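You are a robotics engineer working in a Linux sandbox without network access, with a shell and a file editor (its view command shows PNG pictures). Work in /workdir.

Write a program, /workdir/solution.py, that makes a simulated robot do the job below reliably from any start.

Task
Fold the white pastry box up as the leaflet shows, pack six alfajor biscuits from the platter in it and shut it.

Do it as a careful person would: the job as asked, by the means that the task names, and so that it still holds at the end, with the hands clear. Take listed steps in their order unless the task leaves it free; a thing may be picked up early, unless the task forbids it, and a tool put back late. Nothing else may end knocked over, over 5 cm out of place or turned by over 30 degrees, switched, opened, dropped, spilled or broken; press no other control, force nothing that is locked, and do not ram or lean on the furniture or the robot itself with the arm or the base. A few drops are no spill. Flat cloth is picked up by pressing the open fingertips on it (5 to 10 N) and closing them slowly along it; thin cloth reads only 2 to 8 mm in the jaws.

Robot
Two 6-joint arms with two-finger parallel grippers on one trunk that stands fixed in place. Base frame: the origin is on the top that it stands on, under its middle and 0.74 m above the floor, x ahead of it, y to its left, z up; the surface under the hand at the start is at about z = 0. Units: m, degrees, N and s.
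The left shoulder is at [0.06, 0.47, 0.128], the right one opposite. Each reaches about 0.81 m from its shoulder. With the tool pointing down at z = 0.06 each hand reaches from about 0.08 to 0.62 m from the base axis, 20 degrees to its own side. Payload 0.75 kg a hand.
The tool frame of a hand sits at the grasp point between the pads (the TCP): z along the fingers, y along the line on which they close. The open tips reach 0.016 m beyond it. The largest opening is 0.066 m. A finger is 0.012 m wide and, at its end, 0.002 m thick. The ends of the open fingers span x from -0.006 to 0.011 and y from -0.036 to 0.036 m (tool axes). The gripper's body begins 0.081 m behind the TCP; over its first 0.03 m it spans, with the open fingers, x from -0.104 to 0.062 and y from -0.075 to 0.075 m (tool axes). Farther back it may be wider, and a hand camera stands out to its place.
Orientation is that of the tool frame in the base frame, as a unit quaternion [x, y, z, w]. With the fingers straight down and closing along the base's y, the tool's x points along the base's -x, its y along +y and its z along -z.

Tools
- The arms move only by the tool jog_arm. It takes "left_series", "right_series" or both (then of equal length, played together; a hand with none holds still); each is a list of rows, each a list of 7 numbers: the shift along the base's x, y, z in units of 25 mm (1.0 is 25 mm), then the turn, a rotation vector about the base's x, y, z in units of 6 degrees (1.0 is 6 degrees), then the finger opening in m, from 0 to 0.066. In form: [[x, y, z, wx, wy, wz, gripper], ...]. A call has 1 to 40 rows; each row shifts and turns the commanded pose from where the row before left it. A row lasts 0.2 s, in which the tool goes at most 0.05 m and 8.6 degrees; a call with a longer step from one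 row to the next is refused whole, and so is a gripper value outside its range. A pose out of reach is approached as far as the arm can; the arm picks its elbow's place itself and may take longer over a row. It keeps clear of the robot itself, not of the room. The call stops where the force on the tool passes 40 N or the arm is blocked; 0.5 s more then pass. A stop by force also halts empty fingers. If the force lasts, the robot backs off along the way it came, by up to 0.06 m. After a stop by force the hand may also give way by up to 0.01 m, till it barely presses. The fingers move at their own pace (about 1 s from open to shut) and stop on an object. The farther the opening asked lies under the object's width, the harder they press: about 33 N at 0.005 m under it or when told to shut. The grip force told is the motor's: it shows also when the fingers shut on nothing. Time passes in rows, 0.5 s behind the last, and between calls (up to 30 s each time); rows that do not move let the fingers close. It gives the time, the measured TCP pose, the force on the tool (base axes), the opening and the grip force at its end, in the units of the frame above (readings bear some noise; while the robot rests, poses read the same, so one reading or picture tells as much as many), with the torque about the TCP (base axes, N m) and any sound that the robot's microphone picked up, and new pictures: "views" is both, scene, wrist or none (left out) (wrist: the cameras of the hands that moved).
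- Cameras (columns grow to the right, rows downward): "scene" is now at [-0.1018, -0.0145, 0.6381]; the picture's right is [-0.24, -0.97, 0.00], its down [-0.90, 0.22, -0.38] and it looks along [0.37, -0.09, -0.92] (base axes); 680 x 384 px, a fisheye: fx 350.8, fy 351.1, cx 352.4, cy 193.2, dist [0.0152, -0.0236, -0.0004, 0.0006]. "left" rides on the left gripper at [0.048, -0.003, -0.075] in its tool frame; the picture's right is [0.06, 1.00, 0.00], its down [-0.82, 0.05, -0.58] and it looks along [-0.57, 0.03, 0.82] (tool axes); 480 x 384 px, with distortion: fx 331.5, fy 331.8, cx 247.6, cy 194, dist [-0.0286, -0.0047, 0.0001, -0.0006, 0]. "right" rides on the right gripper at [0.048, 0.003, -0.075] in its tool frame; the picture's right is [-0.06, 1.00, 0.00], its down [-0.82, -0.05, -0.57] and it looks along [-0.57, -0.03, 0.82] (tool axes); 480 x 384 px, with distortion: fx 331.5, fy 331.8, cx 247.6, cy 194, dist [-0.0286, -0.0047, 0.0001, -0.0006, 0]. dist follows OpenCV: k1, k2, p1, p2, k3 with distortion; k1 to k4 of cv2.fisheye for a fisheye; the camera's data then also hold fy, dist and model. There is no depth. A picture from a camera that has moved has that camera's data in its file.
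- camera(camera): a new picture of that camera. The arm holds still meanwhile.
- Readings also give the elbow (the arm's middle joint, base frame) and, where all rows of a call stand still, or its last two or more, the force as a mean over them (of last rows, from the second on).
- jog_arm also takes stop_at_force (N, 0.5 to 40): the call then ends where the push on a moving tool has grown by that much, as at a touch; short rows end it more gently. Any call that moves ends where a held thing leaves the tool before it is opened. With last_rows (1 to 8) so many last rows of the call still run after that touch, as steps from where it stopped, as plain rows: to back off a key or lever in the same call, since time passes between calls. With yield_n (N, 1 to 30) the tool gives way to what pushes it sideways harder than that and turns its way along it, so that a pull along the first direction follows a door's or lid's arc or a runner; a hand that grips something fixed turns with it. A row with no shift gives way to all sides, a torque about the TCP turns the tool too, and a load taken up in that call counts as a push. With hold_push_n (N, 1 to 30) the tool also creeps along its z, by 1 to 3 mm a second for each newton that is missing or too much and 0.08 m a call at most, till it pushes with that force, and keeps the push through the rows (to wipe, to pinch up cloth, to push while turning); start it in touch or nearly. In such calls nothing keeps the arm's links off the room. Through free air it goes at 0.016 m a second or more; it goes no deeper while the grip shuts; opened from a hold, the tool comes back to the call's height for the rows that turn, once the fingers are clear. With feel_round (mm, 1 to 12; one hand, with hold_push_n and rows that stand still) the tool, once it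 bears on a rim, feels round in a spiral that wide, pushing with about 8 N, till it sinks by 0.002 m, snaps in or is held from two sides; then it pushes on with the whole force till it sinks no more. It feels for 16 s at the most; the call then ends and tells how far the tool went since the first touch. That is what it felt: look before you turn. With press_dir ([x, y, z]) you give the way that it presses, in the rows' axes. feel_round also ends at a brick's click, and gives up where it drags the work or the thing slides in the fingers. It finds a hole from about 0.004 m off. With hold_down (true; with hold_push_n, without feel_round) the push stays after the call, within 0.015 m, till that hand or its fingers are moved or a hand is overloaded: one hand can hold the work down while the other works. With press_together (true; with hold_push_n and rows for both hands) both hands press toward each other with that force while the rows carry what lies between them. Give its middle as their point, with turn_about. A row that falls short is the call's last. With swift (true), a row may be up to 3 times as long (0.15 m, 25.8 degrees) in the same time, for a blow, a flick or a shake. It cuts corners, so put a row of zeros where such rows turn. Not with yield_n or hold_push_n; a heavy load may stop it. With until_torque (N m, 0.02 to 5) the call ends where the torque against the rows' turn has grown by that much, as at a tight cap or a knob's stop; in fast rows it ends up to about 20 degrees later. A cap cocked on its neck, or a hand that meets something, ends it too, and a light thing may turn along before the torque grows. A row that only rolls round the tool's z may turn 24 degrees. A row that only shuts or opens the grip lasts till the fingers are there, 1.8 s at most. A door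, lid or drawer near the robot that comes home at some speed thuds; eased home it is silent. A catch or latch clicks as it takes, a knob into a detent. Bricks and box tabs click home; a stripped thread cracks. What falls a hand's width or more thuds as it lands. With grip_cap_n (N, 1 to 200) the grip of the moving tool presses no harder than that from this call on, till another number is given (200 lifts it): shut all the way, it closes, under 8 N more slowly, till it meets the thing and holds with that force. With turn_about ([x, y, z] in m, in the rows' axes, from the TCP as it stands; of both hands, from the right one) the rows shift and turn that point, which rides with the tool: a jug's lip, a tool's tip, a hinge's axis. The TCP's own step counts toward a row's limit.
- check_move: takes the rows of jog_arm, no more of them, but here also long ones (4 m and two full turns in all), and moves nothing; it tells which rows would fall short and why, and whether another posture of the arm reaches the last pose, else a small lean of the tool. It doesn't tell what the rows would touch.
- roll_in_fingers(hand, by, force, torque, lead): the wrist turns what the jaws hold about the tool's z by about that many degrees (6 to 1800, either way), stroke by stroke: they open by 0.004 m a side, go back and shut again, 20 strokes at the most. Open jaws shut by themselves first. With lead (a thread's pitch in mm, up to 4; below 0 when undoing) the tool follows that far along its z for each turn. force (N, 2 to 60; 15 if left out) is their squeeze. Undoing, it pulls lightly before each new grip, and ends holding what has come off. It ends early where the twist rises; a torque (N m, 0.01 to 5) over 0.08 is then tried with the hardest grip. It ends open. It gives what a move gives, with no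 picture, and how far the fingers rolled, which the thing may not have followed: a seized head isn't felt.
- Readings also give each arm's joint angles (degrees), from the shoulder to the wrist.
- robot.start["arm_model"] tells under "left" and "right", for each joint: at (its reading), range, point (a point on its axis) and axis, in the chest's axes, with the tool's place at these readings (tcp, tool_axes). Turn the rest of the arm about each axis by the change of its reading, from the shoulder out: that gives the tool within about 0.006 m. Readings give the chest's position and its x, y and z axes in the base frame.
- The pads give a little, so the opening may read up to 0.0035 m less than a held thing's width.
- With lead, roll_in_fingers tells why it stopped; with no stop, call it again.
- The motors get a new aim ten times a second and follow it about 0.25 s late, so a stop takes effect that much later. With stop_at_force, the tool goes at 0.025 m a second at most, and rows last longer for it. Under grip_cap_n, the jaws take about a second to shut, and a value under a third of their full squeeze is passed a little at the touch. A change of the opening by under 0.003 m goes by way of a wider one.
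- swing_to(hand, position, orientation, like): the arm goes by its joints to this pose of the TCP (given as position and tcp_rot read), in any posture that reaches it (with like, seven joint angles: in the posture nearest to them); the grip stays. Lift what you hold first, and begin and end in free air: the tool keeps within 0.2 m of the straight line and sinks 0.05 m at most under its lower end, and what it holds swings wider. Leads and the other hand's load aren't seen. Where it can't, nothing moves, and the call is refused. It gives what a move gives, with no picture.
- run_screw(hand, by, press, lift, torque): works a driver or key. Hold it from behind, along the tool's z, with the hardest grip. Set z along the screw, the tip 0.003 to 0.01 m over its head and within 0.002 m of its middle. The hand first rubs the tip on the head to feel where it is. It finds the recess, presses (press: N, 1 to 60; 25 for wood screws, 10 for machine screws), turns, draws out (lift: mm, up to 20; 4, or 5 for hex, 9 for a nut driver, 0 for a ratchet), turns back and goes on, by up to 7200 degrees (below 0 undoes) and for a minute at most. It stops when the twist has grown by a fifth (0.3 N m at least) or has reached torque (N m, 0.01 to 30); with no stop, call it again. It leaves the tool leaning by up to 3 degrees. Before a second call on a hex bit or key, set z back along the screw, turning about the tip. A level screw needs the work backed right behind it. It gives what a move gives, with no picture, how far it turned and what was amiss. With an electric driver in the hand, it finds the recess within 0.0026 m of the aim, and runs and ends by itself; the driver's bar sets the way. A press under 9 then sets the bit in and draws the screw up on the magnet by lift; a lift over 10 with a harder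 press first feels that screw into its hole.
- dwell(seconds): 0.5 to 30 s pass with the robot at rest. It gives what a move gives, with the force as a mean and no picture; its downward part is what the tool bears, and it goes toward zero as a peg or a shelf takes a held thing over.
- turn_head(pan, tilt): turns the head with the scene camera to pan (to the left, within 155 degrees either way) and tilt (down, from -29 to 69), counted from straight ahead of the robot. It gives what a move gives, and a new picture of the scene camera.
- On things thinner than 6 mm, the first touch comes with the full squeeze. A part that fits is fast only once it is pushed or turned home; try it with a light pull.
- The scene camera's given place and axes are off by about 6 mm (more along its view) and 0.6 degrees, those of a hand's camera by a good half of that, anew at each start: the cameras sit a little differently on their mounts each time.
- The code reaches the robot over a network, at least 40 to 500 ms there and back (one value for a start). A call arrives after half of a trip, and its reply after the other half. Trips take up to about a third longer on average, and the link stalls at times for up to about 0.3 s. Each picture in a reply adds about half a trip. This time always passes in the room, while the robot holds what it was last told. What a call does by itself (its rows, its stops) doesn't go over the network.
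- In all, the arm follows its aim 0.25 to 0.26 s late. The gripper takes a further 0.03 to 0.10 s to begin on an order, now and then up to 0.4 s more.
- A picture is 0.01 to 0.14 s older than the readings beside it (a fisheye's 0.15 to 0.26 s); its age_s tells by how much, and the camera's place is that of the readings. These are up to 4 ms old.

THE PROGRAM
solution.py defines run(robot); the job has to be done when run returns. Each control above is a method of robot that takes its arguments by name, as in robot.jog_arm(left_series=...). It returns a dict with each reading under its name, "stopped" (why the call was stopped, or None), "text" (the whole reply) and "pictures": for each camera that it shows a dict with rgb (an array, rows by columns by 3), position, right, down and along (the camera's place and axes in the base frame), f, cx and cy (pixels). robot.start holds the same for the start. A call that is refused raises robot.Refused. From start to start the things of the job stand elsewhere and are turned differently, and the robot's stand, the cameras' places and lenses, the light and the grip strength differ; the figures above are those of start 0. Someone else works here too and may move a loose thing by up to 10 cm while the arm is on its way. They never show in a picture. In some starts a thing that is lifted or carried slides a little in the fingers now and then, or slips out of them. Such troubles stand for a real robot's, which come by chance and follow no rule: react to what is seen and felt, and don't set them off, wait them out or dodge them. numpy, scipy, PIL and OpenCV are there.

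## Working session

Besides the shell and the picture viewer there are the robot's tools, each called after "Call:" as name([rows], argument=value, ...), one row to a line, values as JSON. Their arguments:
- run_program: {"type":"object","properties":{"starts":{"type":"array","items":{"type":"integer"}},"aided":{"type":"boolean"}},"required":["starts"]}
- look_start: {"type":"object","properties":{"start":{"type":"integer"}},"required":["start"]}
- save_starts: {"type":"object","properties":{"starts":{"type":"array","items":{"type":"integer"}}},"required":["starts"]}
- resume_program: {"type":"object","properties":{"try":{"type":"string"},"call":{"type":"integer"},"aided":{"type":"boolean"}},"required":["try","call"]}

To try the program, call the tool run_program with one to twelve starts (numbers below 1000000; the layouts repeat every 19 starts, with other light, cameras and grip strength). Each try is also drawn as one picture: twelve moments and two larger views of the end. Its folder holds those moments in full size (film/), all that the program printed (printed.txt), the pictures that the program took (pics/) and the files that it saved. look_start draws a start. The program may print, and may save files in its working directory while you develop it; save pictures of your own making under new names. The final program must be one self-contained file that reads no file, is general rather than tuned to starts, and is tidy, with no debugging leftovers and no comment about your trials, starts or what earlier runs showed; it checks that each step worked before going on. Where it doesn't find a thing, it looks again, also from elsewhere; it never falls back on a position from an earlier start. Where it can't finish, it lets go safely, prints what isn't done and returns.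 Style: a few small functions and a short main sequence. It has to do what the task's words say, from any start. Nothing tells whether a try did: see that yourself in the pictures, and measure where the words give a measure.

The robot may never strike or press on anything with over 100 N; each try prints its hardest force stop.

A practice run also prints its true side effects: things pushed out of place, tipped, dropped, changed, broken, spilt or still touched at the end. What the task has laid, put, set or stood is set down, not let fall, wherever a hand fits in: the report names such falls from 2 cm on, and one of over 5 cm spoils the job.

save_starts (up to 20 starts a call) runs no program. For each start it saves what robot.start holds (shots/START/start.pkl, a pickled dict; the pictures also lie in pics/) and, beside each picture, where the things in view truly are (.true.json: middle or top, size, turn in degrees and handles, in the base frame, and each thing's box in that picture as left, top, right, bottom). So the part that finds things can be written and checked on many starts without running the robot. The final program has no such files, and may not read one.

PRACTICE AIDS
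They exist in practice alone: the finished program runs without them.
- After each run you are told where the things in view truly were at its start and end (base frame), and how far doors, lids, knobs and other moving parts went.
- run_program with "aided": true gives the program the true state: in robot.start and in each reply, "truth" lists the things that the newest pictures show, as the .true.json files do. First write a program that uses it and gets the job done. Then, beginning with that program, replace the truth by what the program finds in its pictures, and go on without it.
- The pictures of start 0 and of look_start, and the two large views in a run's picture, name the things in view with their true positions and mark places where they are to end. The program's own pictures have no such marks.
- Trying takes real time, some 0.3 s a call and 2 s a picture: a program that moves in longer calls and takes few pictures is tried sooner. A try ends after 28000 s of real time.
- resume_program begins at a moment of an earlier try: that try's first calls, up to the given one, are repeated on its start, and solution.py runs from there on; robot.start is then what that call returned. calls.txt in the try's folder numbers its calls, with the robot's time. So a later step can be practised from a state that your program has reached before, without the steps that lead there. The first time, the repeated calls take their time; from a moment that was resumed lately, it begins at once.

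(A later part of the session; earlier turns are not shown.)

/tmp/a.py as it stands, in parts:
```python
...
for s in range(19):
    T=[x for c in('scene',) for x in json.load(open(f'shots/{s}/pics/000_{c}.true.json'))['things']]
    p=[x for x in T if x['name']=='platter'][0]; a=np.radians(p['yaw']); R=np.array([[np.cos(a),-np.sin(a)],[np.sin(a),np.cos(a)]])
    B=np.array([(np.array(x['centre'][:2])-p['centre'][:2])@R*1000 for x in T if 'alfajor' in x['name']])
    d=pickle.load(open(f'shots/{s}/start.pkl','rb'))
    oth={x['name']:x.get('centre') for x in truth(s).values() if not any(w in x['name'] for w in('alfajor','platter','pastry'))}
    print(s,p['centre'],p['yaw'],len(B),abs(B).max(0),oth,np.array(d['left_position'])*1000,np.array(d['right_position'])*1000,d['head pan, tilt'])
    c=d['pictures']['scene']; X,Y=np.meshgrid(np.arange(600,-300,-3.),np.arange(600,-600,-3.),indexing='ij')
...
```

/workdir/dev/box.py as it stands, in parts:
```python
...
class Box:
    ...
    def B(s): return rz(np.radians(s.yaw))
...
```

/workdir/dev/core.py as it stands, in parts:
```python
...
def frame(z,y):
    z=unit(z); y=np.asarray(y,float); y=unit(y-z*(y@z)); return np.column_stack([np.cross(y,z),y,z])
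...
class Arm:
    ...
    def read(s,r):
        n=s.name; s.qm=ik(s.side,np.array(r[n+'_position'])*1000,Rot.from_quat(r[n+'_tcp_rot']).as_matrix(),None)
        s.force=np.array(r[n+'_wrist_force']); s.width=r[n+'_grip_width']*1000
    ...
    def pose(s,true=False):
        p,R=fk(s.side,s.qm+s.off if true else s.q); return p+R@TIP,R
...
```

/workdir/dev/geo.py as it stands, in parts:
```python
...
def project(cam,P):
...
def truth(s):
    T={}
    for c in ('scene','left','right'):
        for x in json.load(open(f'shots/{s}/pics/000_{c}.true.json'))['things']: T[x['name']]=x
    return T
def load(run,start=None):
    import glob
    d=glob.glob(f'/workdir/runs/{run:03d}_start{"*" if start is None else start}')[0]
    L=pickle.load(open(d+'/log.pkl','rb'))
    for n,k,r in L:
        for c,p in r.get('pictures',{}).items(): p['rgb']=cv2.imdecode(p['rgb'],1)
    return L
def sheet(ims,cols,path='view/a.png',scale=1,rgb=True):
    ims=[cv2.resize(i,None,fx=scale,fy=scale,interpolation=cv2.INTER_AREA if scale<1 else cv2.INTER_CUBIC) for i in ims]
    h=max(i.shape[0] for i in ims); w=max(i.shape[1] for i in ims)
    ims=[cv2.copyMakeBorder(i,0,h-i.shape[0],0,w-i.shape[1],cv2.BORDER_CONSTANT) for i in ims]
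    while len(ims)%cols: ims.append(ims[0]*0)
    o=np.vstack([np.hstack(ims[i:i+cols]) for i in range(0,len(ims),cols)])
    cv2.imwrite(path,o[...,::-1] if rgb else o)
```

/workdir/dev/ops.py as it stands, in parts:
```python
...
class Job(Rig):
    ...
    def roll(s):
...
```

View /workdir/view/a.png

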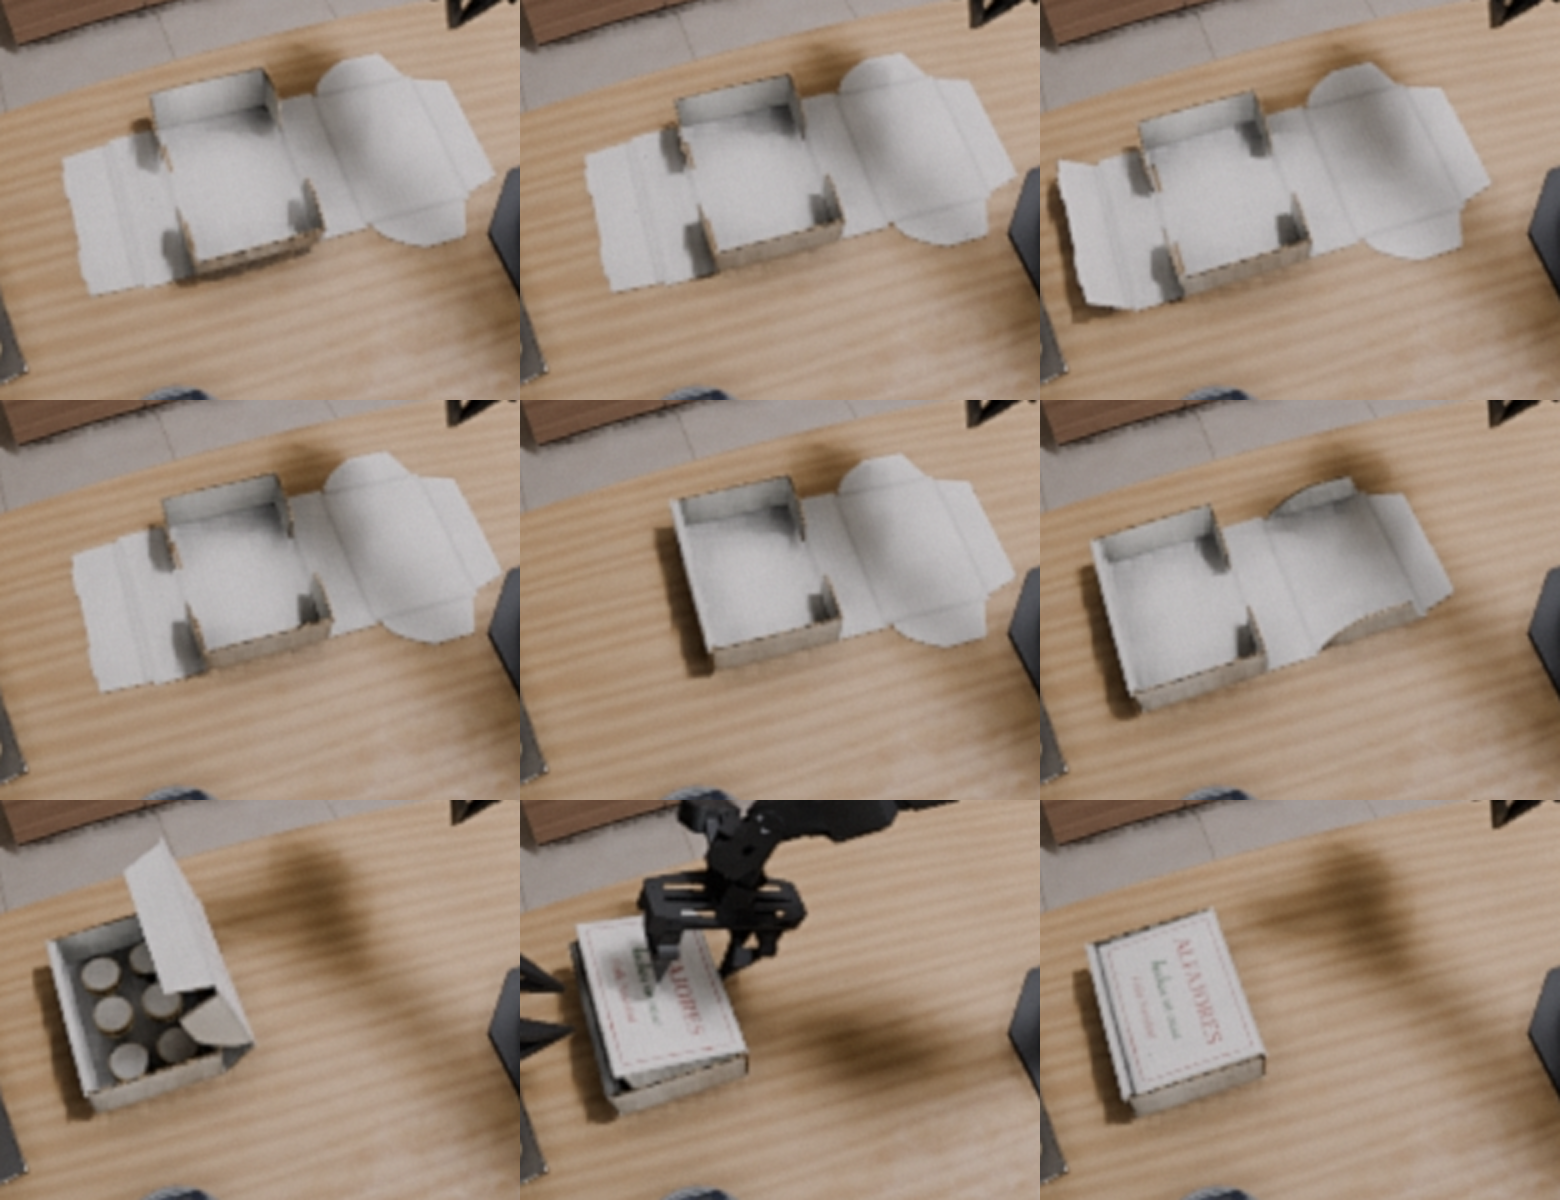

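```bash
cd /workdir; python3 - <<'E'
s=open('/tmp/a.py').read()
s=s.replace("for c in('scene',)","for c in('scene','left','right')").replace("    p=[x for x in T if x['name']=='platter'][0]","    p=([x for x in T if x['name']=='platter']+[dict(centre=[0,0],yaw=0)])[0]").replace("if 'alfajor' in x['name']])","if 'alfajor' in x['name']]+[[0,0]])").replace("    print(s,","    if s>12: print(s,")
open('/tmp/a.py','w').write(s)
E
python3 /tmp/a.py
```

```text
13 [0, 0] 0 19 [235. 205.] {} [290.  -1. 222.] [ 285. -307.  331.] [23.9, 55.5]
14 [0.147, 0.148, 0.006] 83.0 19 [37. 75.] {} [339. 246. 225.] [347. -70. 223.] [-34.3, 68.8]
15 [0.214, 0.236, 0.006] 85.0 19 [38. 75.] {} [279. 312. 334.] [ 396. -470.  204.] [41.2, 68.8]
16 [0.266, 0.138, 0.006] 88.0 19 [37. 76.] {} [320. 270. 255.] [344. -87. 222.] [34.4, 57.6]
17 [0, 0] 0 19 [356. 212.] {} [373. 337. 285.] [351. -48. 223.] [-3.0, 67.0]
18 [0.144, -0.165, 0.006] -97.0 19 [38. 75.] {} [291.  -4. 220.] [ 339. -462.  349.] [-5.5, 68.8]
```

View /workdir/view/a.png

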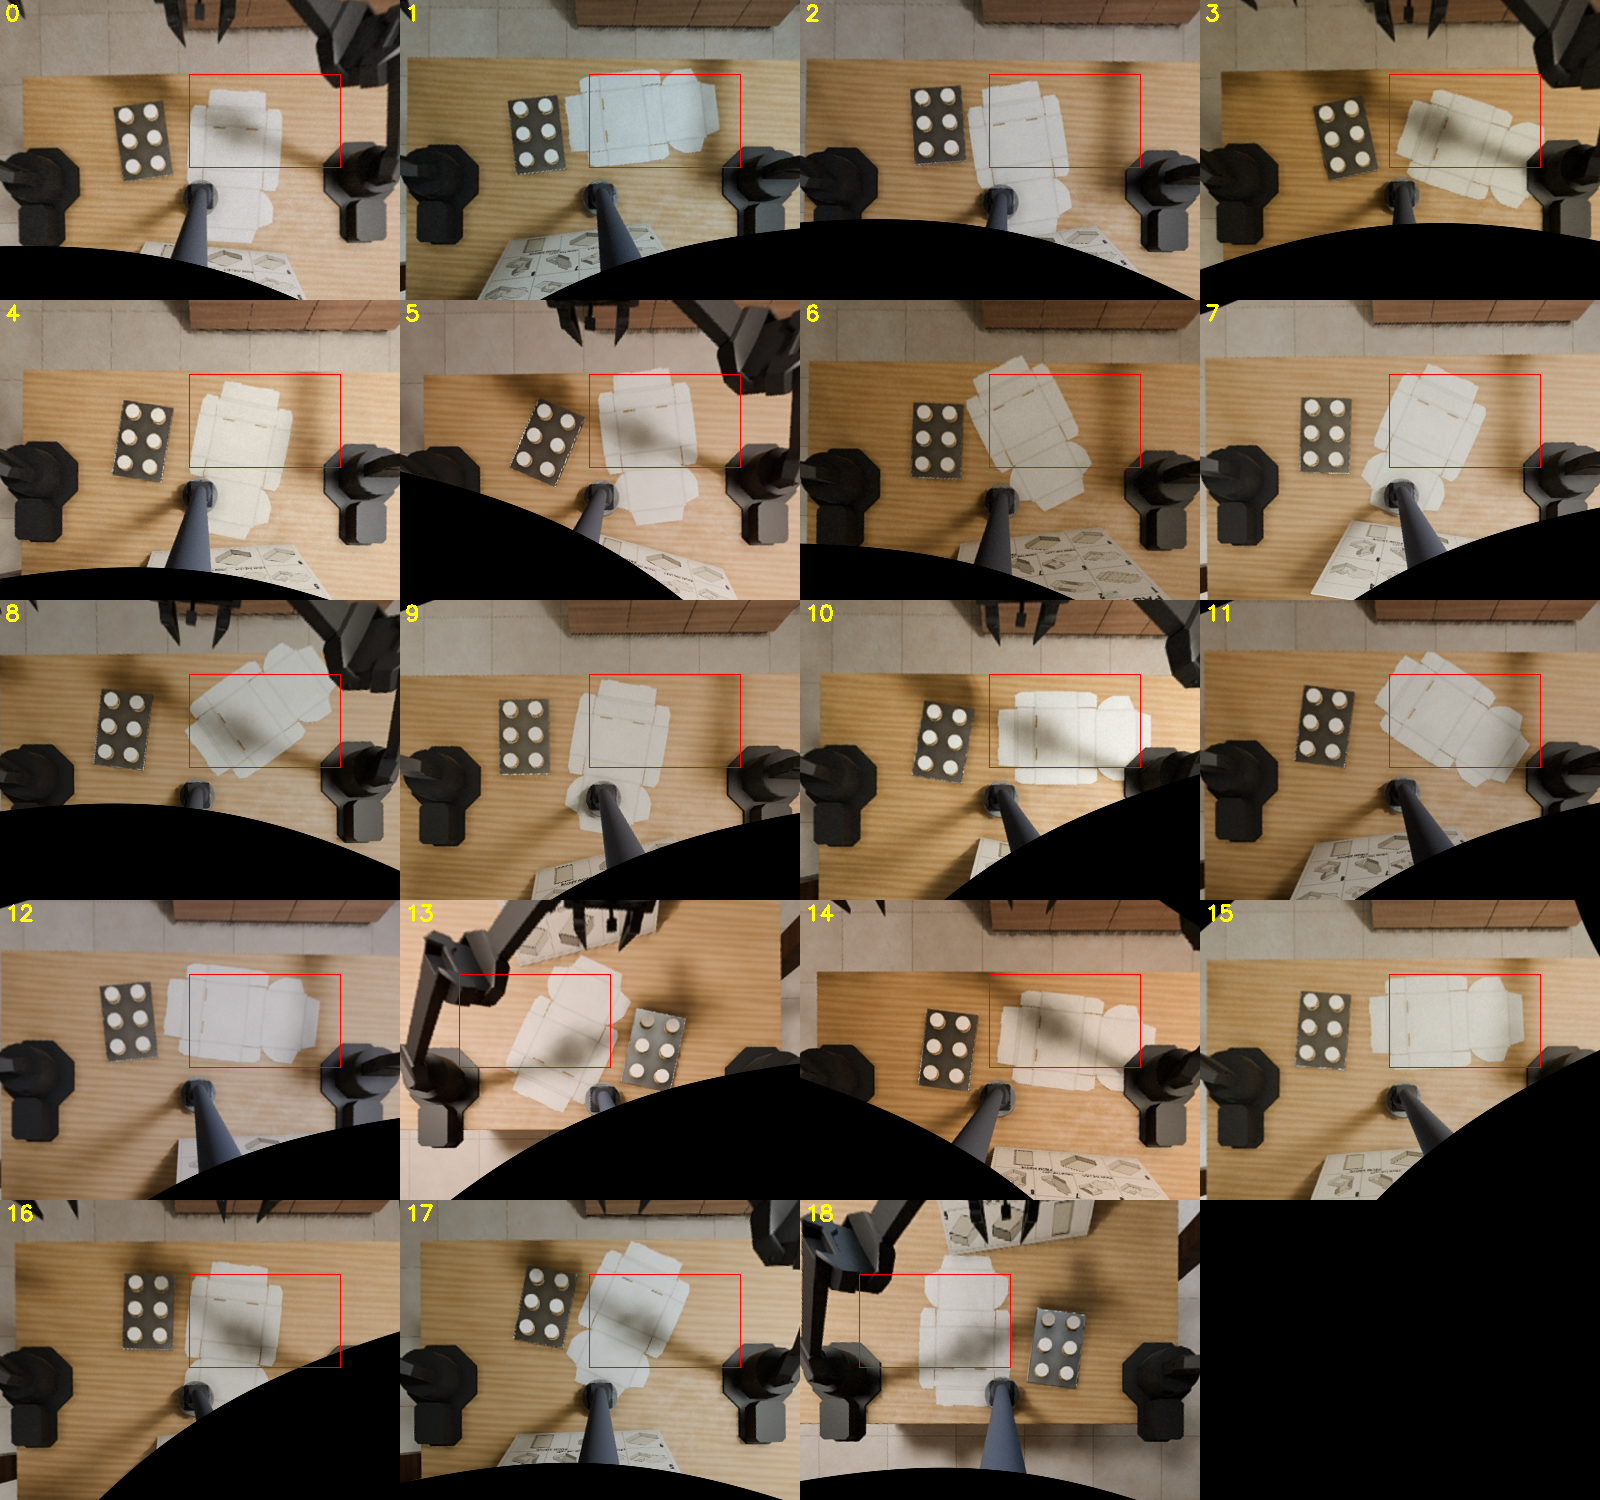

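```bash
cd /workdir; cat > /tmp/a.py <<'E'
import sys; sys.path.insert(0,'dev')
from geo import *
ims=[]
for s in (13,18):
    d=pickle.load(open(f'shots/{s}/start.pkl','rb'))
    ims+=[d['pictures'][c]['rgb'] for c in('scene',)]
for s in (13,18):
    d=pickle.load(open(f'shots/{s}/start.pkl','rb'))
    ims+=[d['pictures'][c]['rgb'] for c in('left',)]
sheet(ims,2)
E
python3 /tmp/a.py; ls runs
```

```text
002_start1
003_start18
004_start18
005_start12
006_start12
007_start1
007_start12
008_start12
009_start12
010_start12
011_start12
012_start12
013_start12
014_start12
015_start12
016_start12
017_start12
018_start12
019_start12
020_start12
021_start12
022_start12
023_start12
024_start12
025_start12
026_start12
027_start12
028_start12
029_start12
030_start12
031_start12
032_start12
033_start12
034_start12
035_start12
036_start12
037_start12
038_start12
039_start12
040_start12
041_start12
```

View /workdir/view/a.png

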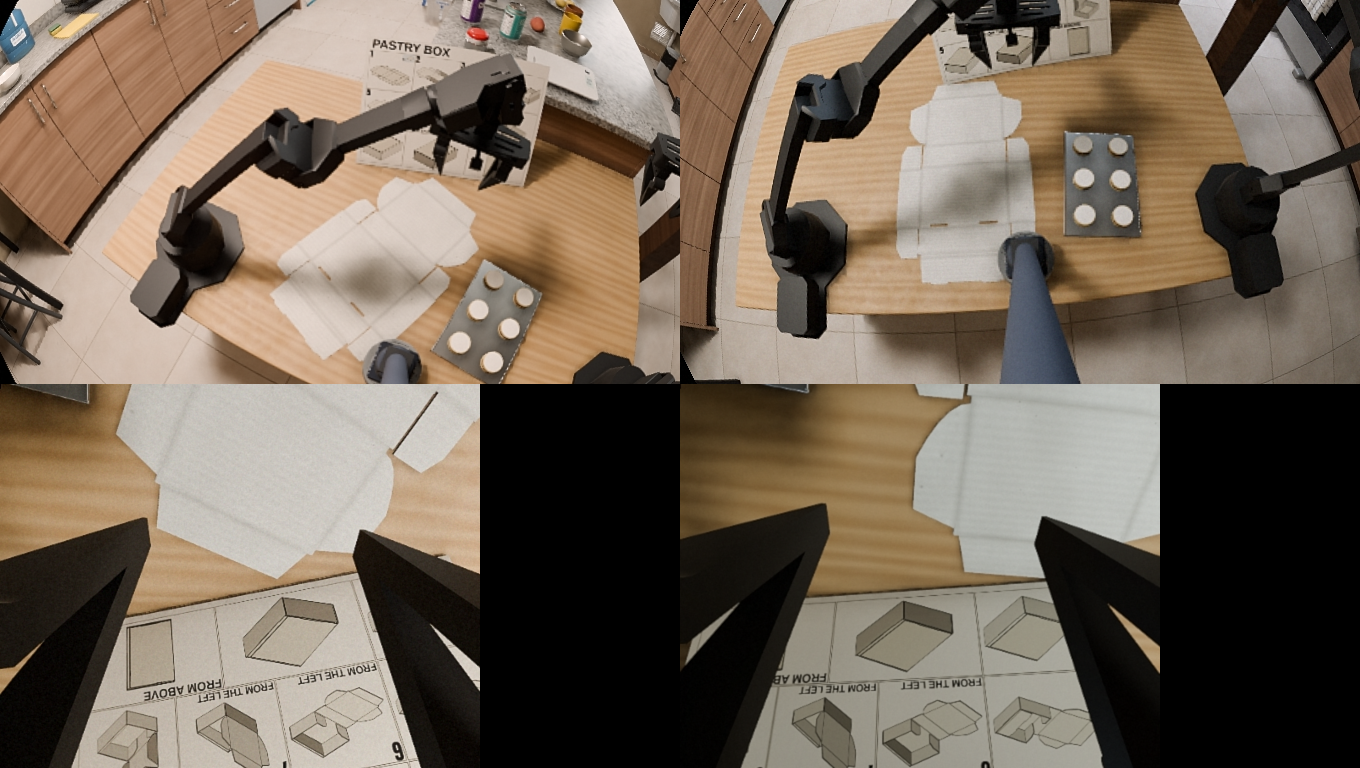

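```bash
cd /workdir; cat > /tmp/a.py <<'E'
import sys; sys.path.insert(0,'dev')
from geo import *
from scipy.optimize import least_squares
c=pickle.load(open('shots/13/start.pkl','rb'))['pictures']['scene']
uv=np.array([(357,165),(527,185),(368,37),(549,65)])
def P(x):
    u=np.array([np.cos(x[2]),np.sin(x[2]),0]); n=np.array([-u[1],u[0],0]); a=np.array([x[0],x[1],0]); v=n*np.sin(x[5])+[0,0,np.cos(x[5])]
    return np.array([a,a+u*x[3],a+v*x[4],a+u*x[3]+v*x[4]])
r=least_squares(lambda x:(project(c,P(x))-uv).ravel(),[.4,.25,-1.4,.44,.3,.3]); print(r.x,np.degrees(r.x[[2,5]]),r.fun.round(1),P(r.x).round(3))
c=pickle.load(open('shots/18/start.pkl','rb'))['pictures']['scene']
for q in((265,82),(432,55)):
    print(least_squares(lambda x:project(c,[*x,0])-q,[.4,0]).x)
E
python3 /tmp/a.py
```

```text
[ 0.39682345  0.23475462 -1.28735961  0.42854806  0.30044055  0.59923272] [-73.76027239  34.33350607] [ 0.2 -0.1  0.   0.1 -0.2 -0.  -0.   0. ] [[ 0.397  0.235  0.   ]
 [ 0.517 -0.177  0.   ]
 [ 0.56   0.282  0.248]
 [ 0.679 -0.129  0.248]]
[0.44321884 0.14812894]
[ 0.49180286 -0.26217226]
```

```bash
mkdir -p /workdir/src; cd /workdir; cat > src/a_arm.py <<'E'
"""Fold the pastry box, pack six alfajores in it and shut it.

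Lengths are in mm and card angles in degrees. The work is planned in a frame with the platter on the
robot's left; with the platter on the right, all readings and commands are mirrored.
"""
from collections import namedtuple

import cv2
import numpy as np
from scipy.ndimage import map_coordinates
from scipy.spatial.transform import Rotation

UP = np.array([0, 0, 1.])


class Trouble(Exception):
    """A step did not go as planned."""


# ---------------------------------------------------------------- geometry

def sin(degrees):
    return np.sin(np.radians(degrees))


def cos(degrees):
    return np.cos(np.radians(degrees))


def heading(degrees):
    return np.array([cos(degrees), sin(degrees)])


def wrap(degrees):
    return (degrees + 180) % 360 - 180


def size(v):
    return np.linalg.norm(v, axis=-1)


def unit(v):
    return np.asarray(v) / size(v)[..., None]


def turn(vector):
    return cv2.Rodrigues(np.array(vector, float))[0]


def rotvec(matrix):
    return Rotation.from_matrix(matrix).as_rotvec()


def yawed(degrees):
    return turn(np.radians(degrees) * UP)


# ---------------------------------------------------------------- arms

JOINT_AXES = np.eye(3)[[2, 1, 1, 0, 1, 0]]
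LINKS = np.array([[0, 0, 0], [59.55, 0, 300], [300, 0, 0], [0, 0, 0], [0, 0, 0], [200, 0, 0]])
TOOL_AXES = np.array([[0, 0, 1.], [0, 1, 0], [-1, 0, 0]])
FINGERTIP = np.array([4, 0, 16.])                    # between the ends of the fingers, in the tool frame
GIVE = np.radians([.32, .21, .15, .42, .45, .8])     # of each joint under 1 N m

# Fingertip place, tool axes, opening, force to exert, and the least number of rows to get there.
Aim = namedtuple('Aim', 'place axes opening force rows', defaults=(None, None, None, (0, 0, 0), 1))


def chain(side, joints):
    """The TCP, the tool axes, and a point on and the direction of each joint axis."""
    place, axes, points, directions = np.array([60, 470. * side, 128]), np.eye(3), [], []
    for angle, axis, link in zip(joints, JOINT_AXES, LINKS):
        points.append(place)
        directions.append(axes @ axis)
        axes = axes @ turn(angle * axis)
        place = place + axes @ link
    return place, axes @ TOOL_AXES, np.array(points), np.array(directions)


def joints_for(side, tcp, axes):
    """The joint angles, elbow up, for a pose of the TCP."""
    x, y, z = tcp - 200 * axes[:, 2] - [60, 470 * side, 128]
    upper, bend, span = size(LINKS[1]), np.arctan2(59.55, 300), size([x, y, z])
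    if span > upper + 296:
        raise Trouble('the place is out of reach')
    waist = np.arctan2(y, x)
    shoulder = np.arctan2(np.hypot(x, y), z) - np.arccos((upper**2 + span**2 - 300**2) / (2 * upper * span)) - bend
    elbow = np.pi / 2 - np.arccos((upper**2 + 300**2 - span**2) / (600 * upper)) + bend
    w = turn([0, -shoulder - elbow, 0]) @ turn(-waist * UP) @ axes @ TOOL_AXES.T
    return np.array([waist, shoulder, elbow, np.arctan2(w[1, 0], -w[2, 0]),
                     np.arccos(np.clip(w[0, 0], -1, 1)), np.arctan2(w[0, 1], w[0, 2])])


def sag_and_friction(tcp, axes, points, directions):
    """How far each joint sags under the arm's weight, and how far it trails by friction."""
    torque = np.zeros(6)
    for centre, mass, joints in ((.35 * points[1] + .65 * points[2], .8, 2),
                                 (.47 * points[2] + .53 * points[3], .65, 3),
                                 (tcp + axes @ [-12, 0, -125], .9, 6)):
        torque[:joints] += (directions * np.cross(centre - points, -9.81e-3 * mass * UP)).sum(1)[:joints]
    return (np.radians(torque * [0, .148, .1, 0, 0, 0]),
            np.radians([.15, .544, .327, .124, .207, .11] + abs(torque) * [0, .076, .022, 0, 0, 0]))


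class Arm:
    """Turns aims for the fingertips into rows that allow for sag, friction and the joints' zero errors."""

    def __init__(self, side, mirror, reply):
        self.side, self.mirror = side, mirror
        self.name = 'left' if side * mirror[1, 1] > 0 else 'right'
        self.zero = np.zeros(6)      # error of each joint reading
        self.mount = np.zeros(6)     # shift and turn of the hand camera
        self.read(reply)
        self.opening = min(66., max(0., self.width))
        self.anchor()

    def read(self, reply):
        axes = self.mirror @ Rotation.from_quat(reply[self.name + '_tcp_rot']).as_matrix() @ self.mirror
        self.reading = joints_for(self.side, self.mirror @ reply[self.name + '_position'] * 1000, axes)
        self.width = reply[self.name + '_grip_width'] * 1000

    def anchor(self):
        """Plan on from where the arm is, as the robot does after a stop."""
        self.joints, self.sent = self.reading + self.zero, chain(self.side, self.reading)[:2]
        self.trail, self.load, self.bias, self.force = np.zeros(6), np.zeros(6), np.zeros(6), np.zeros(3)

    def planned(self):
        tcp, axes = chain(self.side, self.joints)[:2]
        return tcp + axes @ FINGERTIP, axes

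    def measured(self):
        tcp, axes = chain(self.side, self.reading + self.zero)[:2]
        return tcp + axes @ FINGERTIP, axes

    def learn(self):
        """After a move through free air, take what it missed by into account for the next ones."""
        (aim, aim_axes), (place, axes) = self.planned(), self.measured()
        if size(place - aim) < 9:
            tcp, _, points, directions = chain(self.side, self.joints)
            miss = self.reading + self.zero - self.joints
            self.bias += .7 * miss @ np.hstack([np.cross(directions, tcp - points), directions])
        else:
            self.sent = (self.sent[0] + place - aim - (axes - aim_axes) @ FINGERTIP, axes @ aim_axes.T @ self.sent[1])

    def path(self, *aims, step=25, swing=5.5):
        """Straight lines through the aims, in steps of at most so many mm and degrees."""
        last, path = Aim(*self.planned(), self.opening, self.force), []
        for aim in aims:
            aim = Aim(*[np.asarray(old if new is None else new, float) for old, new in zip(last, aim)])
            rotation = rotvec(aim.axes @ last.axes.T)
            rows = np.ceil(max(aim.rows, size(aim.place - last.place) / step, np.degrees(size(rotation)) / swing,
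                               size(aim.force - last.force) / 8))
            for t in np.arange(1, rows + 1) / rows:
                path.append(Aim(last.place + t * (aim.place - last.place), turn(t * rotation) @ last.axes,
                                last.opening + t * (aim.opening - last.opening),
                                last.force + t * (aim.force - last.force)))
            last = aim
        return path

    def row(self, aim):
        """The row of jog_arm that leads to the next point of a path."""
        joints = joints_for(self.side, aim.place - aim.axes @ FINGERTIP, aim.axes)
        links = chain(self.side, joints)
        sag, friction = sag_and_friction(*links)
        load = GIVE * (np.cross(links[3], aim.place - links[2]) @ aim.force) / 1000
        self.trail = np.clip(self.trail - 8 * (joints + load - self.joints - self.load), -friction, friction)
        self.joints, self.load, self.opening, self.force = joints, load, aim.opening, aim.force
        tcp, axes = chain(self.side, joints - self.zero - self.trail - sag + load)[:2]
        tcp, axes = tcp - self.bias[:3], turn(-self.bias[3:]) @ axes
        shift, rotation = tcp - self.sent[0], np.degrees(rotvec(axes @ self.sent[1].T))
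        self.sent = tcp, axes
        return np.r_[self.mirror @ shift / 25, self.mirror[1, 1] * self.mirror @ rotation / 6,
                     np.clip(aim.opening / 1000, 0, .066)]

    def bulk(self):
        """Spheres (x, y, z, radius) that cover the arm, for telling what it hides."""
        tcp, axes, points, _ = chain(self.side, self.reading + self.zero)
        links = [[*a + t * (b - a), 50] for a, b in zip(points[1:3], points[2:4]) for t in np.linspace(0, 1, 7)]
        gap = self.width / 2
        hand = [(0, 0, -200, 50), (0, 0, -150, 50), (-70, 0, -108, 48), (35, 0, -90, 38), (0, 55, -96, 42),
                (0, -55, -96, 42)] + [(5, s * (gap + r / 2), z, r) for s in (-1, 1)
                                      for z, r in ((10, 12), (-8, 16), (-30, 22), (-60, 30))]
        return links + [[*tcp + axes @ ball[:3], ball[3]] for ball in hand] + [[*points[0, :2], 10, 105]]


E
cat > src/b_box.py <<'E'
# ---------------------------------------------------------------- the box

def both_halves(*points):
    return [(-points[0][0], points[0][1]), *points, *[(-x, y) for x, y in points[:0:-1]]]


def cut_blank():
    """Parent and outline of each panel of the flat blank (x to its right, y toward the lid), hinge first."""
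    panels = {
        'floor': (None, both_halves((89, -66.5), (89, 66.8))),
        'front wall': ('floor', both_halves((90.5, -66.5), (90.5, -116.5))),
        'wall top': ('front wall', both_halves((86.4, -116.5), (86.4, -123.4))),
        'inner wall': ('wall top', both_halves((86.4, -123.4), (83.5, -169.5), (67.5, -169.5), (65.5, -172.4),
                                               (32.5, -172.4), (30.5, -169.5))),
        'back wall': ('floor', both_halves((89.3, 66.8), (89.3, 116.8))),
        'lid': ('back wall', both_halves((85.2, 116.8), (85.2, 239.3))),
        'flap': ('lid', both_halves((80.6, 239.3), (68.5, 281.3)))}
    for name, sign in (('far', -1), ('near', 1)):
        for part, parent, outline in (
                ('side', 'floor', [(89, -63.2), (89, 63.2), (139.4, 63.2), (139.4, -63.2)]),
                ('front ear', name + ' side', [(92.4, -63.2), (137.4, -63.2), (137.4, -102), (127.3, -121.3), (92.4, -121.3)]),
                ('back ear', name + ' side', [(92.4, 63.2), (137.4, 63.2), (137.4, 102), (127.3, 122), (92.4, 122)]),
                ('wing', 'lid', [(85, 235.1), (85, 123.8), (100.9, 131.5), (114.9, 148.6), (126.7, 171.2), (126.7, 218.6)])):
            panels[f'{name} {part}'] = parent, [(sign * x, y) for x, y in outline]
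    return {name: (parent, np.array(outline, float)) for name, (parent, outline) in panels.items()}


PANELS = cut_blank()
CARD = 3             # thickness
MAP_SCALE, MAP_MIDDLE = 2, 600


def draw_blank():
    image = np.full((2 * MAP_MIDDLE, 2 * MAP_MIDDLE), 255, np.uint8)
    for index, (_, outline) in enumerate(PANELS.values()):
        cv2.fillPoly(image, [np.round(outline * MAP_SCALE + MAP_MIDDLE).astype(np.int32)], index)
    return image


BLANK_MAP = draw_blank()


def panel_at(points):
    """Index of the panel at each point of the flat blank, 255 off the blank."""
    cells = np.clip(np.round(points[..., :2] * MAP_SCALE + MAP_MIDDLE), 0, 2 * MAP_MIDDLE - 1).astype(int)
    return BLANK_MAP[cells[..., 1], cells[..., 0]]


def rim_points():
    """Panel index, place and outward direction of points spread along the rims of all panels."""
    rows = []
    for index, (_, outline) in enumerate(PANELS.values()):
        ends = np.roll(outline, -1, 0)
        sense = np.sign((outline[:, 0] * ends[:, 1] - outline[:, 1] * ends[:, 0]).sum())
        for a, b in zip(outline, ends):
            count, (dx, dy) = int(size(b - a) / 4.5), sense * unit(b - a)
            rows += [[index, *a + (b - a) * (i + .5) / count, 0, dy, -dx, 0] for i in range(count)]
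    rows = np.array(rows)
    return rows[:, 0].astype(int), rows[:, 1:4], rows[:, 4:]


RIM_PANEL, RIM_PLACE, RIM_OUT = rim_points()
RIM_IS_CUT = panel_at(RIM_PLACE + RIM_OUT) == 255


def flat_hinge(name):
    """The middle of a panel's hinge and the way from there into the panel, on the flat blank."""
    outline = PANELS[name][1]
    middle, (dx, dy) = outline[:2].mean(0), unit(outline[1] - outline[0])
    return np.array([*middle, CARD / 2]), np.array([dy, -dx, 0]) * np.sign((outline[2] - middle) @ [dy, -dx])


HINGES = {name: flat_hinge(name) for name in PANELS}


class Box:
    """Where the box lies and how far each of its creases is folded."""

    def __init__(self):
        self.pose = np.zeros(3)      # x, y, yaw
        self.angle = dict.fromkeys(PANELS, 0.)

    @property
    def axes(self):
        return yawed(self.pose[2])

    def at(self, *point):
        return np.array([*self.pose[:2], 0]) + self.axes @ np.hstack(point)

    def frames(self):
        """For each panel, the turn and shift that take points of the flat blank to their present place."""
        frames = {'floor': (self.axes, self.at(0, 0, 0))}
        for name, (parent, _) in list(PANELS.items())[1:]:
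            (axes, shift), (middle, out) = frames[parent], HINGES[name]
            fold = turn(np.radians(self.angle[name]) * np.array([out[1], -out[0], 0]))
            frames[name] = axes @ fold, shift + axes @ (middle - fold @ middle)
        return frames

    def hinge(self, name, along=0):
        """A point on a panel's hinge, and the outward and upward directions of the unfolded panel."""
        (axes, shift), (middle, out) = self.frames()[PANELS[name][0]], HINGES[name]
        return shift + axes @ (middle + along * abs(np.cross(out, UP))), axes @ out, axes[:, 2]

    def rims(self):
        """The rim points in the base frame, midway through the card, and each one's panel axes."""
        axes, shifts = (np.array(part)[RIM_PANEL] for part in zip(*self.frames().values()))
        return shifts + np.einsum('nij,nj->ni', axes, RIM_PLACE + CARD / 2 * UP), axes

    def first_hit(self, eye, points, skip=None):
        """How far along the line from the eye (0) to each point (1) it first meets card."""
        nearest = np.full(len(points), np.inf)
        for index, (axes, shift) in enumerate(self.frames().values()):
            start, rays = (eye - shift) @ axes, (points - eye) @ axes
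            t = (CARD / 2 - start[2]) / (rays[:, 2] + 1e-9)
            hit = (t > 0) & (panel_at(start + t[:, None] * rays) == index) & (skip != index)
            nearest[hit] = np.minimum(nearest, t)[hit]
        return nearest

    def edges(self, eye):
        """The rim points that show as an edge from the eye, a step outward from each, and their panels."""
        points, axes = self.rims()
        rays, out, face = unit(points - eye), np.einsum('nij,nj->ni', axes, RIM_OUT), axes[:, :, 2]
        points = points - CARD / 2 * face * np.sign((face * rays).sum(1))[:, None]
        across = unit(np.cross(np.cross(face, out), rays))
        across *= np.sign((across * out).sum(1))[:, None]
        against_table = np.isinf(self.first_hit(eye, points + 4 * across))
        shows_cut = RIM_IS_CUT & ((out * rays).sum(1) < -.45)
        shown = (against_table | shows_cut) & (self.first_hit(eye, points, RIM_PANEL) > .992)
        return points[shown], across[shown], RIM_PANEL[shown]


E
cat > src/c_see.py <<'E'
# ---------------------------------------------------------------- seeing

POLE = [[-.16 * z, 0, z, 46 if z == 0 else 30] for z in range(0, 500, 25)]
FINGER_AREAS = [[(0, 145), (152, 96), (178, 160), (95, 384), (0, 384)],
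                [(480, 150), (370, 96), (338, 160), (430, 384), (480, 384)]]
CELL = 4             # of the view from above
GRID = np.stack(np.meshgrid(np.arange(-260, 700, CELL), np.arange(-640, 640, CELL), 0., indexing='ij'), -1)[:, :, 0]


class View:
    """A picture with its camera. The correction (shift and turn) is shared by all pictures of a camera."""

    def __init__(self, picture, mirror, correction, arms, carrier=None):
        self.lens, self.correction, self.carrier = picture, correction, carrier
        self.eye = mirror @ picture['position'] * 1000
        self.axes = mirror @ np.column_stack([picture['right'], picture['down'], picture['along']])
        self.rgb = cv2.GaussianBlur(picture['rgb'].astype(np.float32), (0, 0), .6) + 4
        self.blue = self.rgb[..., 2]
        self.open = np.ones(self.blue.shape, np.float32)
        self.screens = np.array(POLE + [ball for arm in arms if arm is not carrier for ball in arm.bulk()])
        if carrier:
            self.reading = carrier.reading
            tcp, axes = chain(carrier.side, self.reading)[:2]
            self.eye, self.axes = (self.eye - tcp) @ axes, axes.T @ self.axes
            cv2.fillPoly(self.open, np.int32(FINGER_AREAS), 0)

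    def on_mount(self):
        return self.eye + self.correction[:3], turn(self.correction[3:]) @ self.axes

    def camera(self):
        """Place and axes of the camera in the base frame."""
        eye, axes = self.on_mount()
        if not self.carrier:
            return eye, axes
        tcp, tool = chain(self.carrier.side, self.reading + self.carrier.zero)[:2]
        return tcp + tool @ eye, tool @ axes

    def pixels(self, points, camera=None):
        eye, axes = camera or self.camera()
        x, y, z = np.moveaxis((points - eye) @ axes, -1, 0)
        lens, k = self.lens, self.lens['dist']
        radius = np.hypot(x, y) + 1e-9
        if lens['model'] == 'fisheye':
            angle = np.arctan2(radius, z)
            scale = angle * np.polyval([*k[3::-1], 1], angle**2) / radius
            x, y = x * scale, y * scale
        else:
            z = np.maximum(z, radius / 2)
            x, y, square = x / z, y / z, (radius / z)**2
            scale = np.polyval([k[4], k[1], k[0], 1], square) + 2 * (k[2] * y + k[3] * x)
            x, y = x * scale + k[3] * square, y * scale + k[2] * square
        return np.stack([lens['f'] * x + lens['cx'], lens['fy'] * y + lens['cy']], -1)

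    def shows(self, points):
        """Which points are in the picture and not behind the robot."""
        eye = self.camera()[0]
        rays, shown = unit(points - eye), sample(self.open, self.pixels(points), 'constant') > .99
        for *centre, radius in self.screens:
            along = rays @ (centre - eye)
            shown &= (along < 0) | (size(centre - eye)**2 - along**2 > radius**2)
        return shown

    def drops(self, points, across, reach, camera=None):
        """The fall in brightness across the edge at each point, in steps from -reach to reach pixels."""
        pixels = self.pixels(points, camera)
        normals = unit(self.pixels(points + .2 * across, camera) - pixels)
        steps = np.arange(-reach - .75, reach + .76, .25)
        profile = sample(self.blue, pixels[:, None] + steps[:, None] * normals[:, None])
        inner, outer = profile[:, :-6], profile[:, 6:]
        level = cv2.blur(profile, (17, 1))[:, 3:-3]
        return (inner - outer) / np.maximum(level, .3 * np.median(profile)), steps[3:-3], pixels, normals

    def match(self, points, across, reach, camera=None):
        """Which points have an edge within reach, where in the picture, and its normal."""
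        drops, steps, pixels, normals = self.drops(points, across, reach, camera)
        best = (drops * (1 - .4 * (steps / reach)**2)).argmax(1)
        rows = np.arange(len(points))
        for _ in range(3):
            near = np.clip(best[:, None] + [-1, 0, 1], 0, len(steps) - 1)
            best = near[rows, drops[rows[:, None], near].argmax(1)]
        found = (drops[rows, best] > .1) & (abs(steps[best]) < reach)
        return found, (pixels + steps[best, None] * normals)[found], normals[found]

    def from_above(self, height=0):
        """The picture laid on a level plane over GRID, and where that plane is in sight."""
        points = GRID + height * UP
        pixels = self.pixels(points).astype(np.float32)
        return cv2.remap(self.rgb, pixels, None, cv2.INTER_LINEAR, borderMode=cv2.BORDER_REPLICATE), self.shows(points)


def sample(image, pixels, mode='nearest'):
    return map_coordinates(image, [pixels[..., 1], pixels[..., 0]], order=1, mode=mode)


def visible_edges(box, view):
    points, across, panels = box.edges(view.camera()[0])
    shown = view.shows(points) & view.shows(points + 6 * across)
    return points[shown], across[shown], panels[shown]


def edge_misses(box, view, reach):
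    """Pairs the box's rims with edges in the picture; gives a function for their distances in pixels."""
    points, across, _ = visible_edges(box, view)
    if not len(points):
        return lambda: np.zeros(0)
    found, pixels, normals = view.match(points, across, reach)
    local = (points[found] - box.at(0, 0, 0)) @ box.axes
    return lambda: ((view.pixels(local @ box.axes.T + box.at(0, 0, 0)) - pixels) * normals).sum(1)


def solve(unknowns, misses, scale):
    """Adjusts arrays in place so that the misses vanish; unknowns lists (array, expected value, its spread)."""
    def residuals():
        return np.concatenate([miss() for miss in misses])
    cells = [(array, i) for array, _, _ in unknowns for i in range(len(array))]
    spread = np.concatenate([spread for _, _, spread in unknowns])
    start, columns = residuals(), []
    for (array, i), nudge in zip(cells, spread * 1e-4):
        array[i] += nudge
        columns.append((residuals() - start) * 1e4)
        array[i] -= nudge
    slope, step = np.array(columns).T, np.zeros(len(cells))
    off = np.concatenate([array - expected for array, expected, _ in unknowns]) / spread
    for _ in range(4):
        weights = .15 / scale**2 / (1 + ((start + slope @ step) / scale)**2)
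        step = -np.linalg.solve(slope.T * weights @ slope + np.eye(len(cells)), slope.T * weights @ start + off)
    for (array, i), change in zip(cells, step * spread):
        array[i] += change


def track(box, view, reaches=(5, 3, 2, 2)):
    """Fits the box's pose to the picture. Gives the share of its edges that are where they should be."""
    for reach in reaches:
        solve([(box.pose, box.pose.copy(), [10, 10, 4])], [edge_misses(box, view, reach)], reach / 3)
    return (abs(edge_misses(box, view, 2)()) < 1).sum() / max(40, len(visible_edges(box, view)[0]))


def search(box, view):
    """Puts the box where its silhouette best covers pale card and leaves wood around it."""
    top, shown = view.from_above()
    tint = np.log(top[..., 0] / top[..., 2])
    table = shown & (abs(GRID[..., 0] - 170) < 190) & (abs(GRID[..., 1]) < 380)
    wood = np.percentile(tint[table], 75)
    bright = np.clip(top[..., 2] / np.median(top[table & (abs(tint - wood) < .1), 2]), 0, 1)
    pale = np.clip((wood - .24 - tint) / .12, -1, 1)
    evidence = np.float32(np.where(pale > 0, pale * (2 * bright - 1), pale) * shown)
    eye, best, margin = view.camera()[0], (-np.inf, None), 85
    evidence = cv2.copyMakeBorder(evidence, *[margin] * 4, cv2.BORDER_CONSTANT)
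    for yaw in range(0, 360, 3):
        box.pose[2] = yaw
        mask = np.zeros((2 * margin + 1, 2 * margin + 1), np.uint8)
        for (axes, shift), (_, outline) in zip(box.frames().values(), PANELS.values()):
            rays = shift + outline @ axes[:, :2].T - eye
            shadow = (eye - rays * eye[2] / rays[:, 2:])[:, :2] - box.pose[:2]
            cv2.fillPoly(mask, [np.round(shadow[:, ::-1] / CELL + margin).astype(np.int32)], 1)
        border = cv2.dilate(mask, np.ones((9, 9))) - mask
        scores = cv2.matchTemplate(evidence, np.float32(mask / mask.sum() - border / border.sum()), cv2.TM_CCORR)
        cell = np.unravel_index(scores.argmax(), scores.shape)
        if scores[cell] > best[0]:
            best = scores[cell], [*GRID[cell][:2], yaw]
    box.pose[:] = best[1]
    return best[0]


def find_biscuits(view, height):
    """Round pale tops at this height, the clearest first: rows of x, y and clearness."""
    top, shown = view.from_above(height)
    rim = np.array([[*heading(a), 0] for a in range(0, 360, 15)])
    level, radius = np.log(top[..., 2]), size(np.mgrid[-7:8, -7:8].T) * CELL
    disc, ring = radius < 17, (radius > 22) & (radius < 29)
    blobs = cv2.filter2D(level, -1, np.float32(disc / disc.sum() - ring / ring.sum())) * shown
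    peaks = GRID[(blobs == cv2.dilate(blobs, np.ones((7, 7)))) & (blobs > .1) & (size(GRID - [200, 0, 0]) < 450)]
    found = []
    for centre in peaks + height * UP:
        scale = size(view.pixels(centre + [1, 0, 0]) - view.pixels(centre))
        for reach in np.ceil(scale * np.array([7, 4, 3])):
            hit, pixels, normals = view.match(centre + 19.5 * rim, rim, reach)
            misses = ((pixels - view.pixels(centre + 19.5 * rim[hit])) * normals).sum(1) / scale
            weights = 1 / (1 + (misses * scale / reach * 2)**2)
            centre = centre + np.linalg.solve(rim[hit].T * weights @ rim[hit] + .1 * np.eye(3), rim[hit].T * weights @ misses)
        found.append([*centre[:2], (abs(misses) < 2).sum() / len(rim)])
    return np.array(sorted(found, key=lambda row: -row[2])).reshape(-1, 3)


E
cat > /tmp/t1.py <<'E'
import sys,time,pickle; sys.path.insert(0,'dev')
import geo
exec(''.join(open(f'src/{f}.py').read() for f in('a_arm','b_box','c_see')))
np.set_printoptions(suppress=True,linewidth=200,precision=2)
I=np.eye(3); ims=[]
for s in range(19):
    d=pickle.load(open(f'shots/{s}/start.pkl','rb')); arms=[Arm(k,I,d) for k in(1,-1)]
    v=View(d['pictures']['scene'],I,np.zeros(6),arms); X=Box(); X.pose[:2]=200,0
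    t=time.time(); sc=search(X,v); p0=X.pose.copy(); t1=time.time(); q=track(X,v); t2=time.time(); B=find_biscuits(v,26); t3=time.time()
    T=geo.truth(s).get('white pastry box')
    print(s,round(sc,2),p0,(X.pose-[T['centre'][0]*1000,T['centre'][1]*1000,T['yaw']%360]).round(1) if T else X.pose,round(q,2),B[:9,2],np.diff([t,t1,t2,t3]).round(1))
E
python3 /tmp/t1.py
```

```text
0 1.1 [ 160. -104.   87.] [4.6 1.3 0.5] 0.94 [0.88 0.79 0.79 0.79 0.67 0.62 0.46 0.42 0.38] [0.2 0.  0.1]
1 1.7 [248. -72. 186.] [-3.9  2.7 -0.3] 0.87 [0.92 0.92 0.92 0.88 0.88 0.83 0.5  0.46 0.46] [0.2 0.  0.2]
2 1.15 [180. -56.  99.] [-8.6 -3.6  0. ] 0.83 [0.88 0.88 0.83 0.83 0.79 0.67 0.46 0.42 0.38] [0.2 0.  0.1]
3 0.93 [ 172. -172.  162.] [15.2 -1.   0.6] 0.58 [0.88 0.83 0.83 0.71 0.71 0.58 0.46 0.46 0.42] [0.2 0.  0.1]
4 1.27 [ 176. -124.   78.] [ 8.  -1.1 -0.4] 0.87 [0.88 0.83 0.83 0.79 0.75 0.71 0.38 0.38 0.38] [0.2 0.  0.1]
5 1.05 [ 216. -144.   96.] [ 2.5 -4.5  0.1] 0.86 [0.92 0.88 0.88 0.88 0.83 0.79 0.42 0.42 0.42] [0.2 0.  0.1]
6 1.23 [248. -68. 117.] [-13.3  -4.9  -0.4] 0.96 [0.96 0.96 0.96 0.92 0.88 0.88 0.62 0.46 0.42] [0.2 0.  0.1]
7 1.37 [220. -88.  66.] [6.4 0.3 0.5] 0.95 [0.88 0.83 0.83 0.75 0.75 0.75 0.46 0.42 0.42] [0.2 0.  0.1]
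8 1.36 [ 240. -140.  216.] [ 7.9 12.   0.9] 0.93 [0.92 0.88 0.83 0.83 0.83 0.71 0.42 0.42 0.38] [0.3 0.  0.1]
9 1.2 [184. -56.  81.] [-1.1 -7.7 -0. ] 0.88 [0.96 0.92 0.92 0.92 0.88 0.75 0.5  0.46 0.46] [0.2 0.  0.1]
10 1.01 [ 192. -164.  180.] [-4.2  1.3 -0.2] 0.92 [0.83 0.75 0.75 0.71 0.62 0.62 0.5  0.5  0.5 ] [0.2 0.  0.1]
11 1.46 [ 268. -112.  147.] [16.3 -4.4 -0.7] 0.58 [0.75 0.67 0.67 0.67 0.62 0.58 0.46 0.42 0.42] [0.2 0.  0.1]
12 1.74 [260. -68. 174.] [10.3  8.5 -0.5] 0.87 [0.79 0.79 0.79 0.79 0.71 0.62 0.42 0.38 0.38] [0.2 0.  0.1]Traceback (most recent call last):
  File "/tmp/t1.py", line 7, in <module>
    d=pickle.load(open(f'shots/{s}/start.pkl','rb')); arms=[Arm(k,I,d) for k in(1,-1)]
                                                            ~~~^^^^^^^
  File "<string>", line 114, in __init__
  File "<string>", line 120, in read
  File "<string>", line 86, in joints_for
Trouble: the place is out of reach
```

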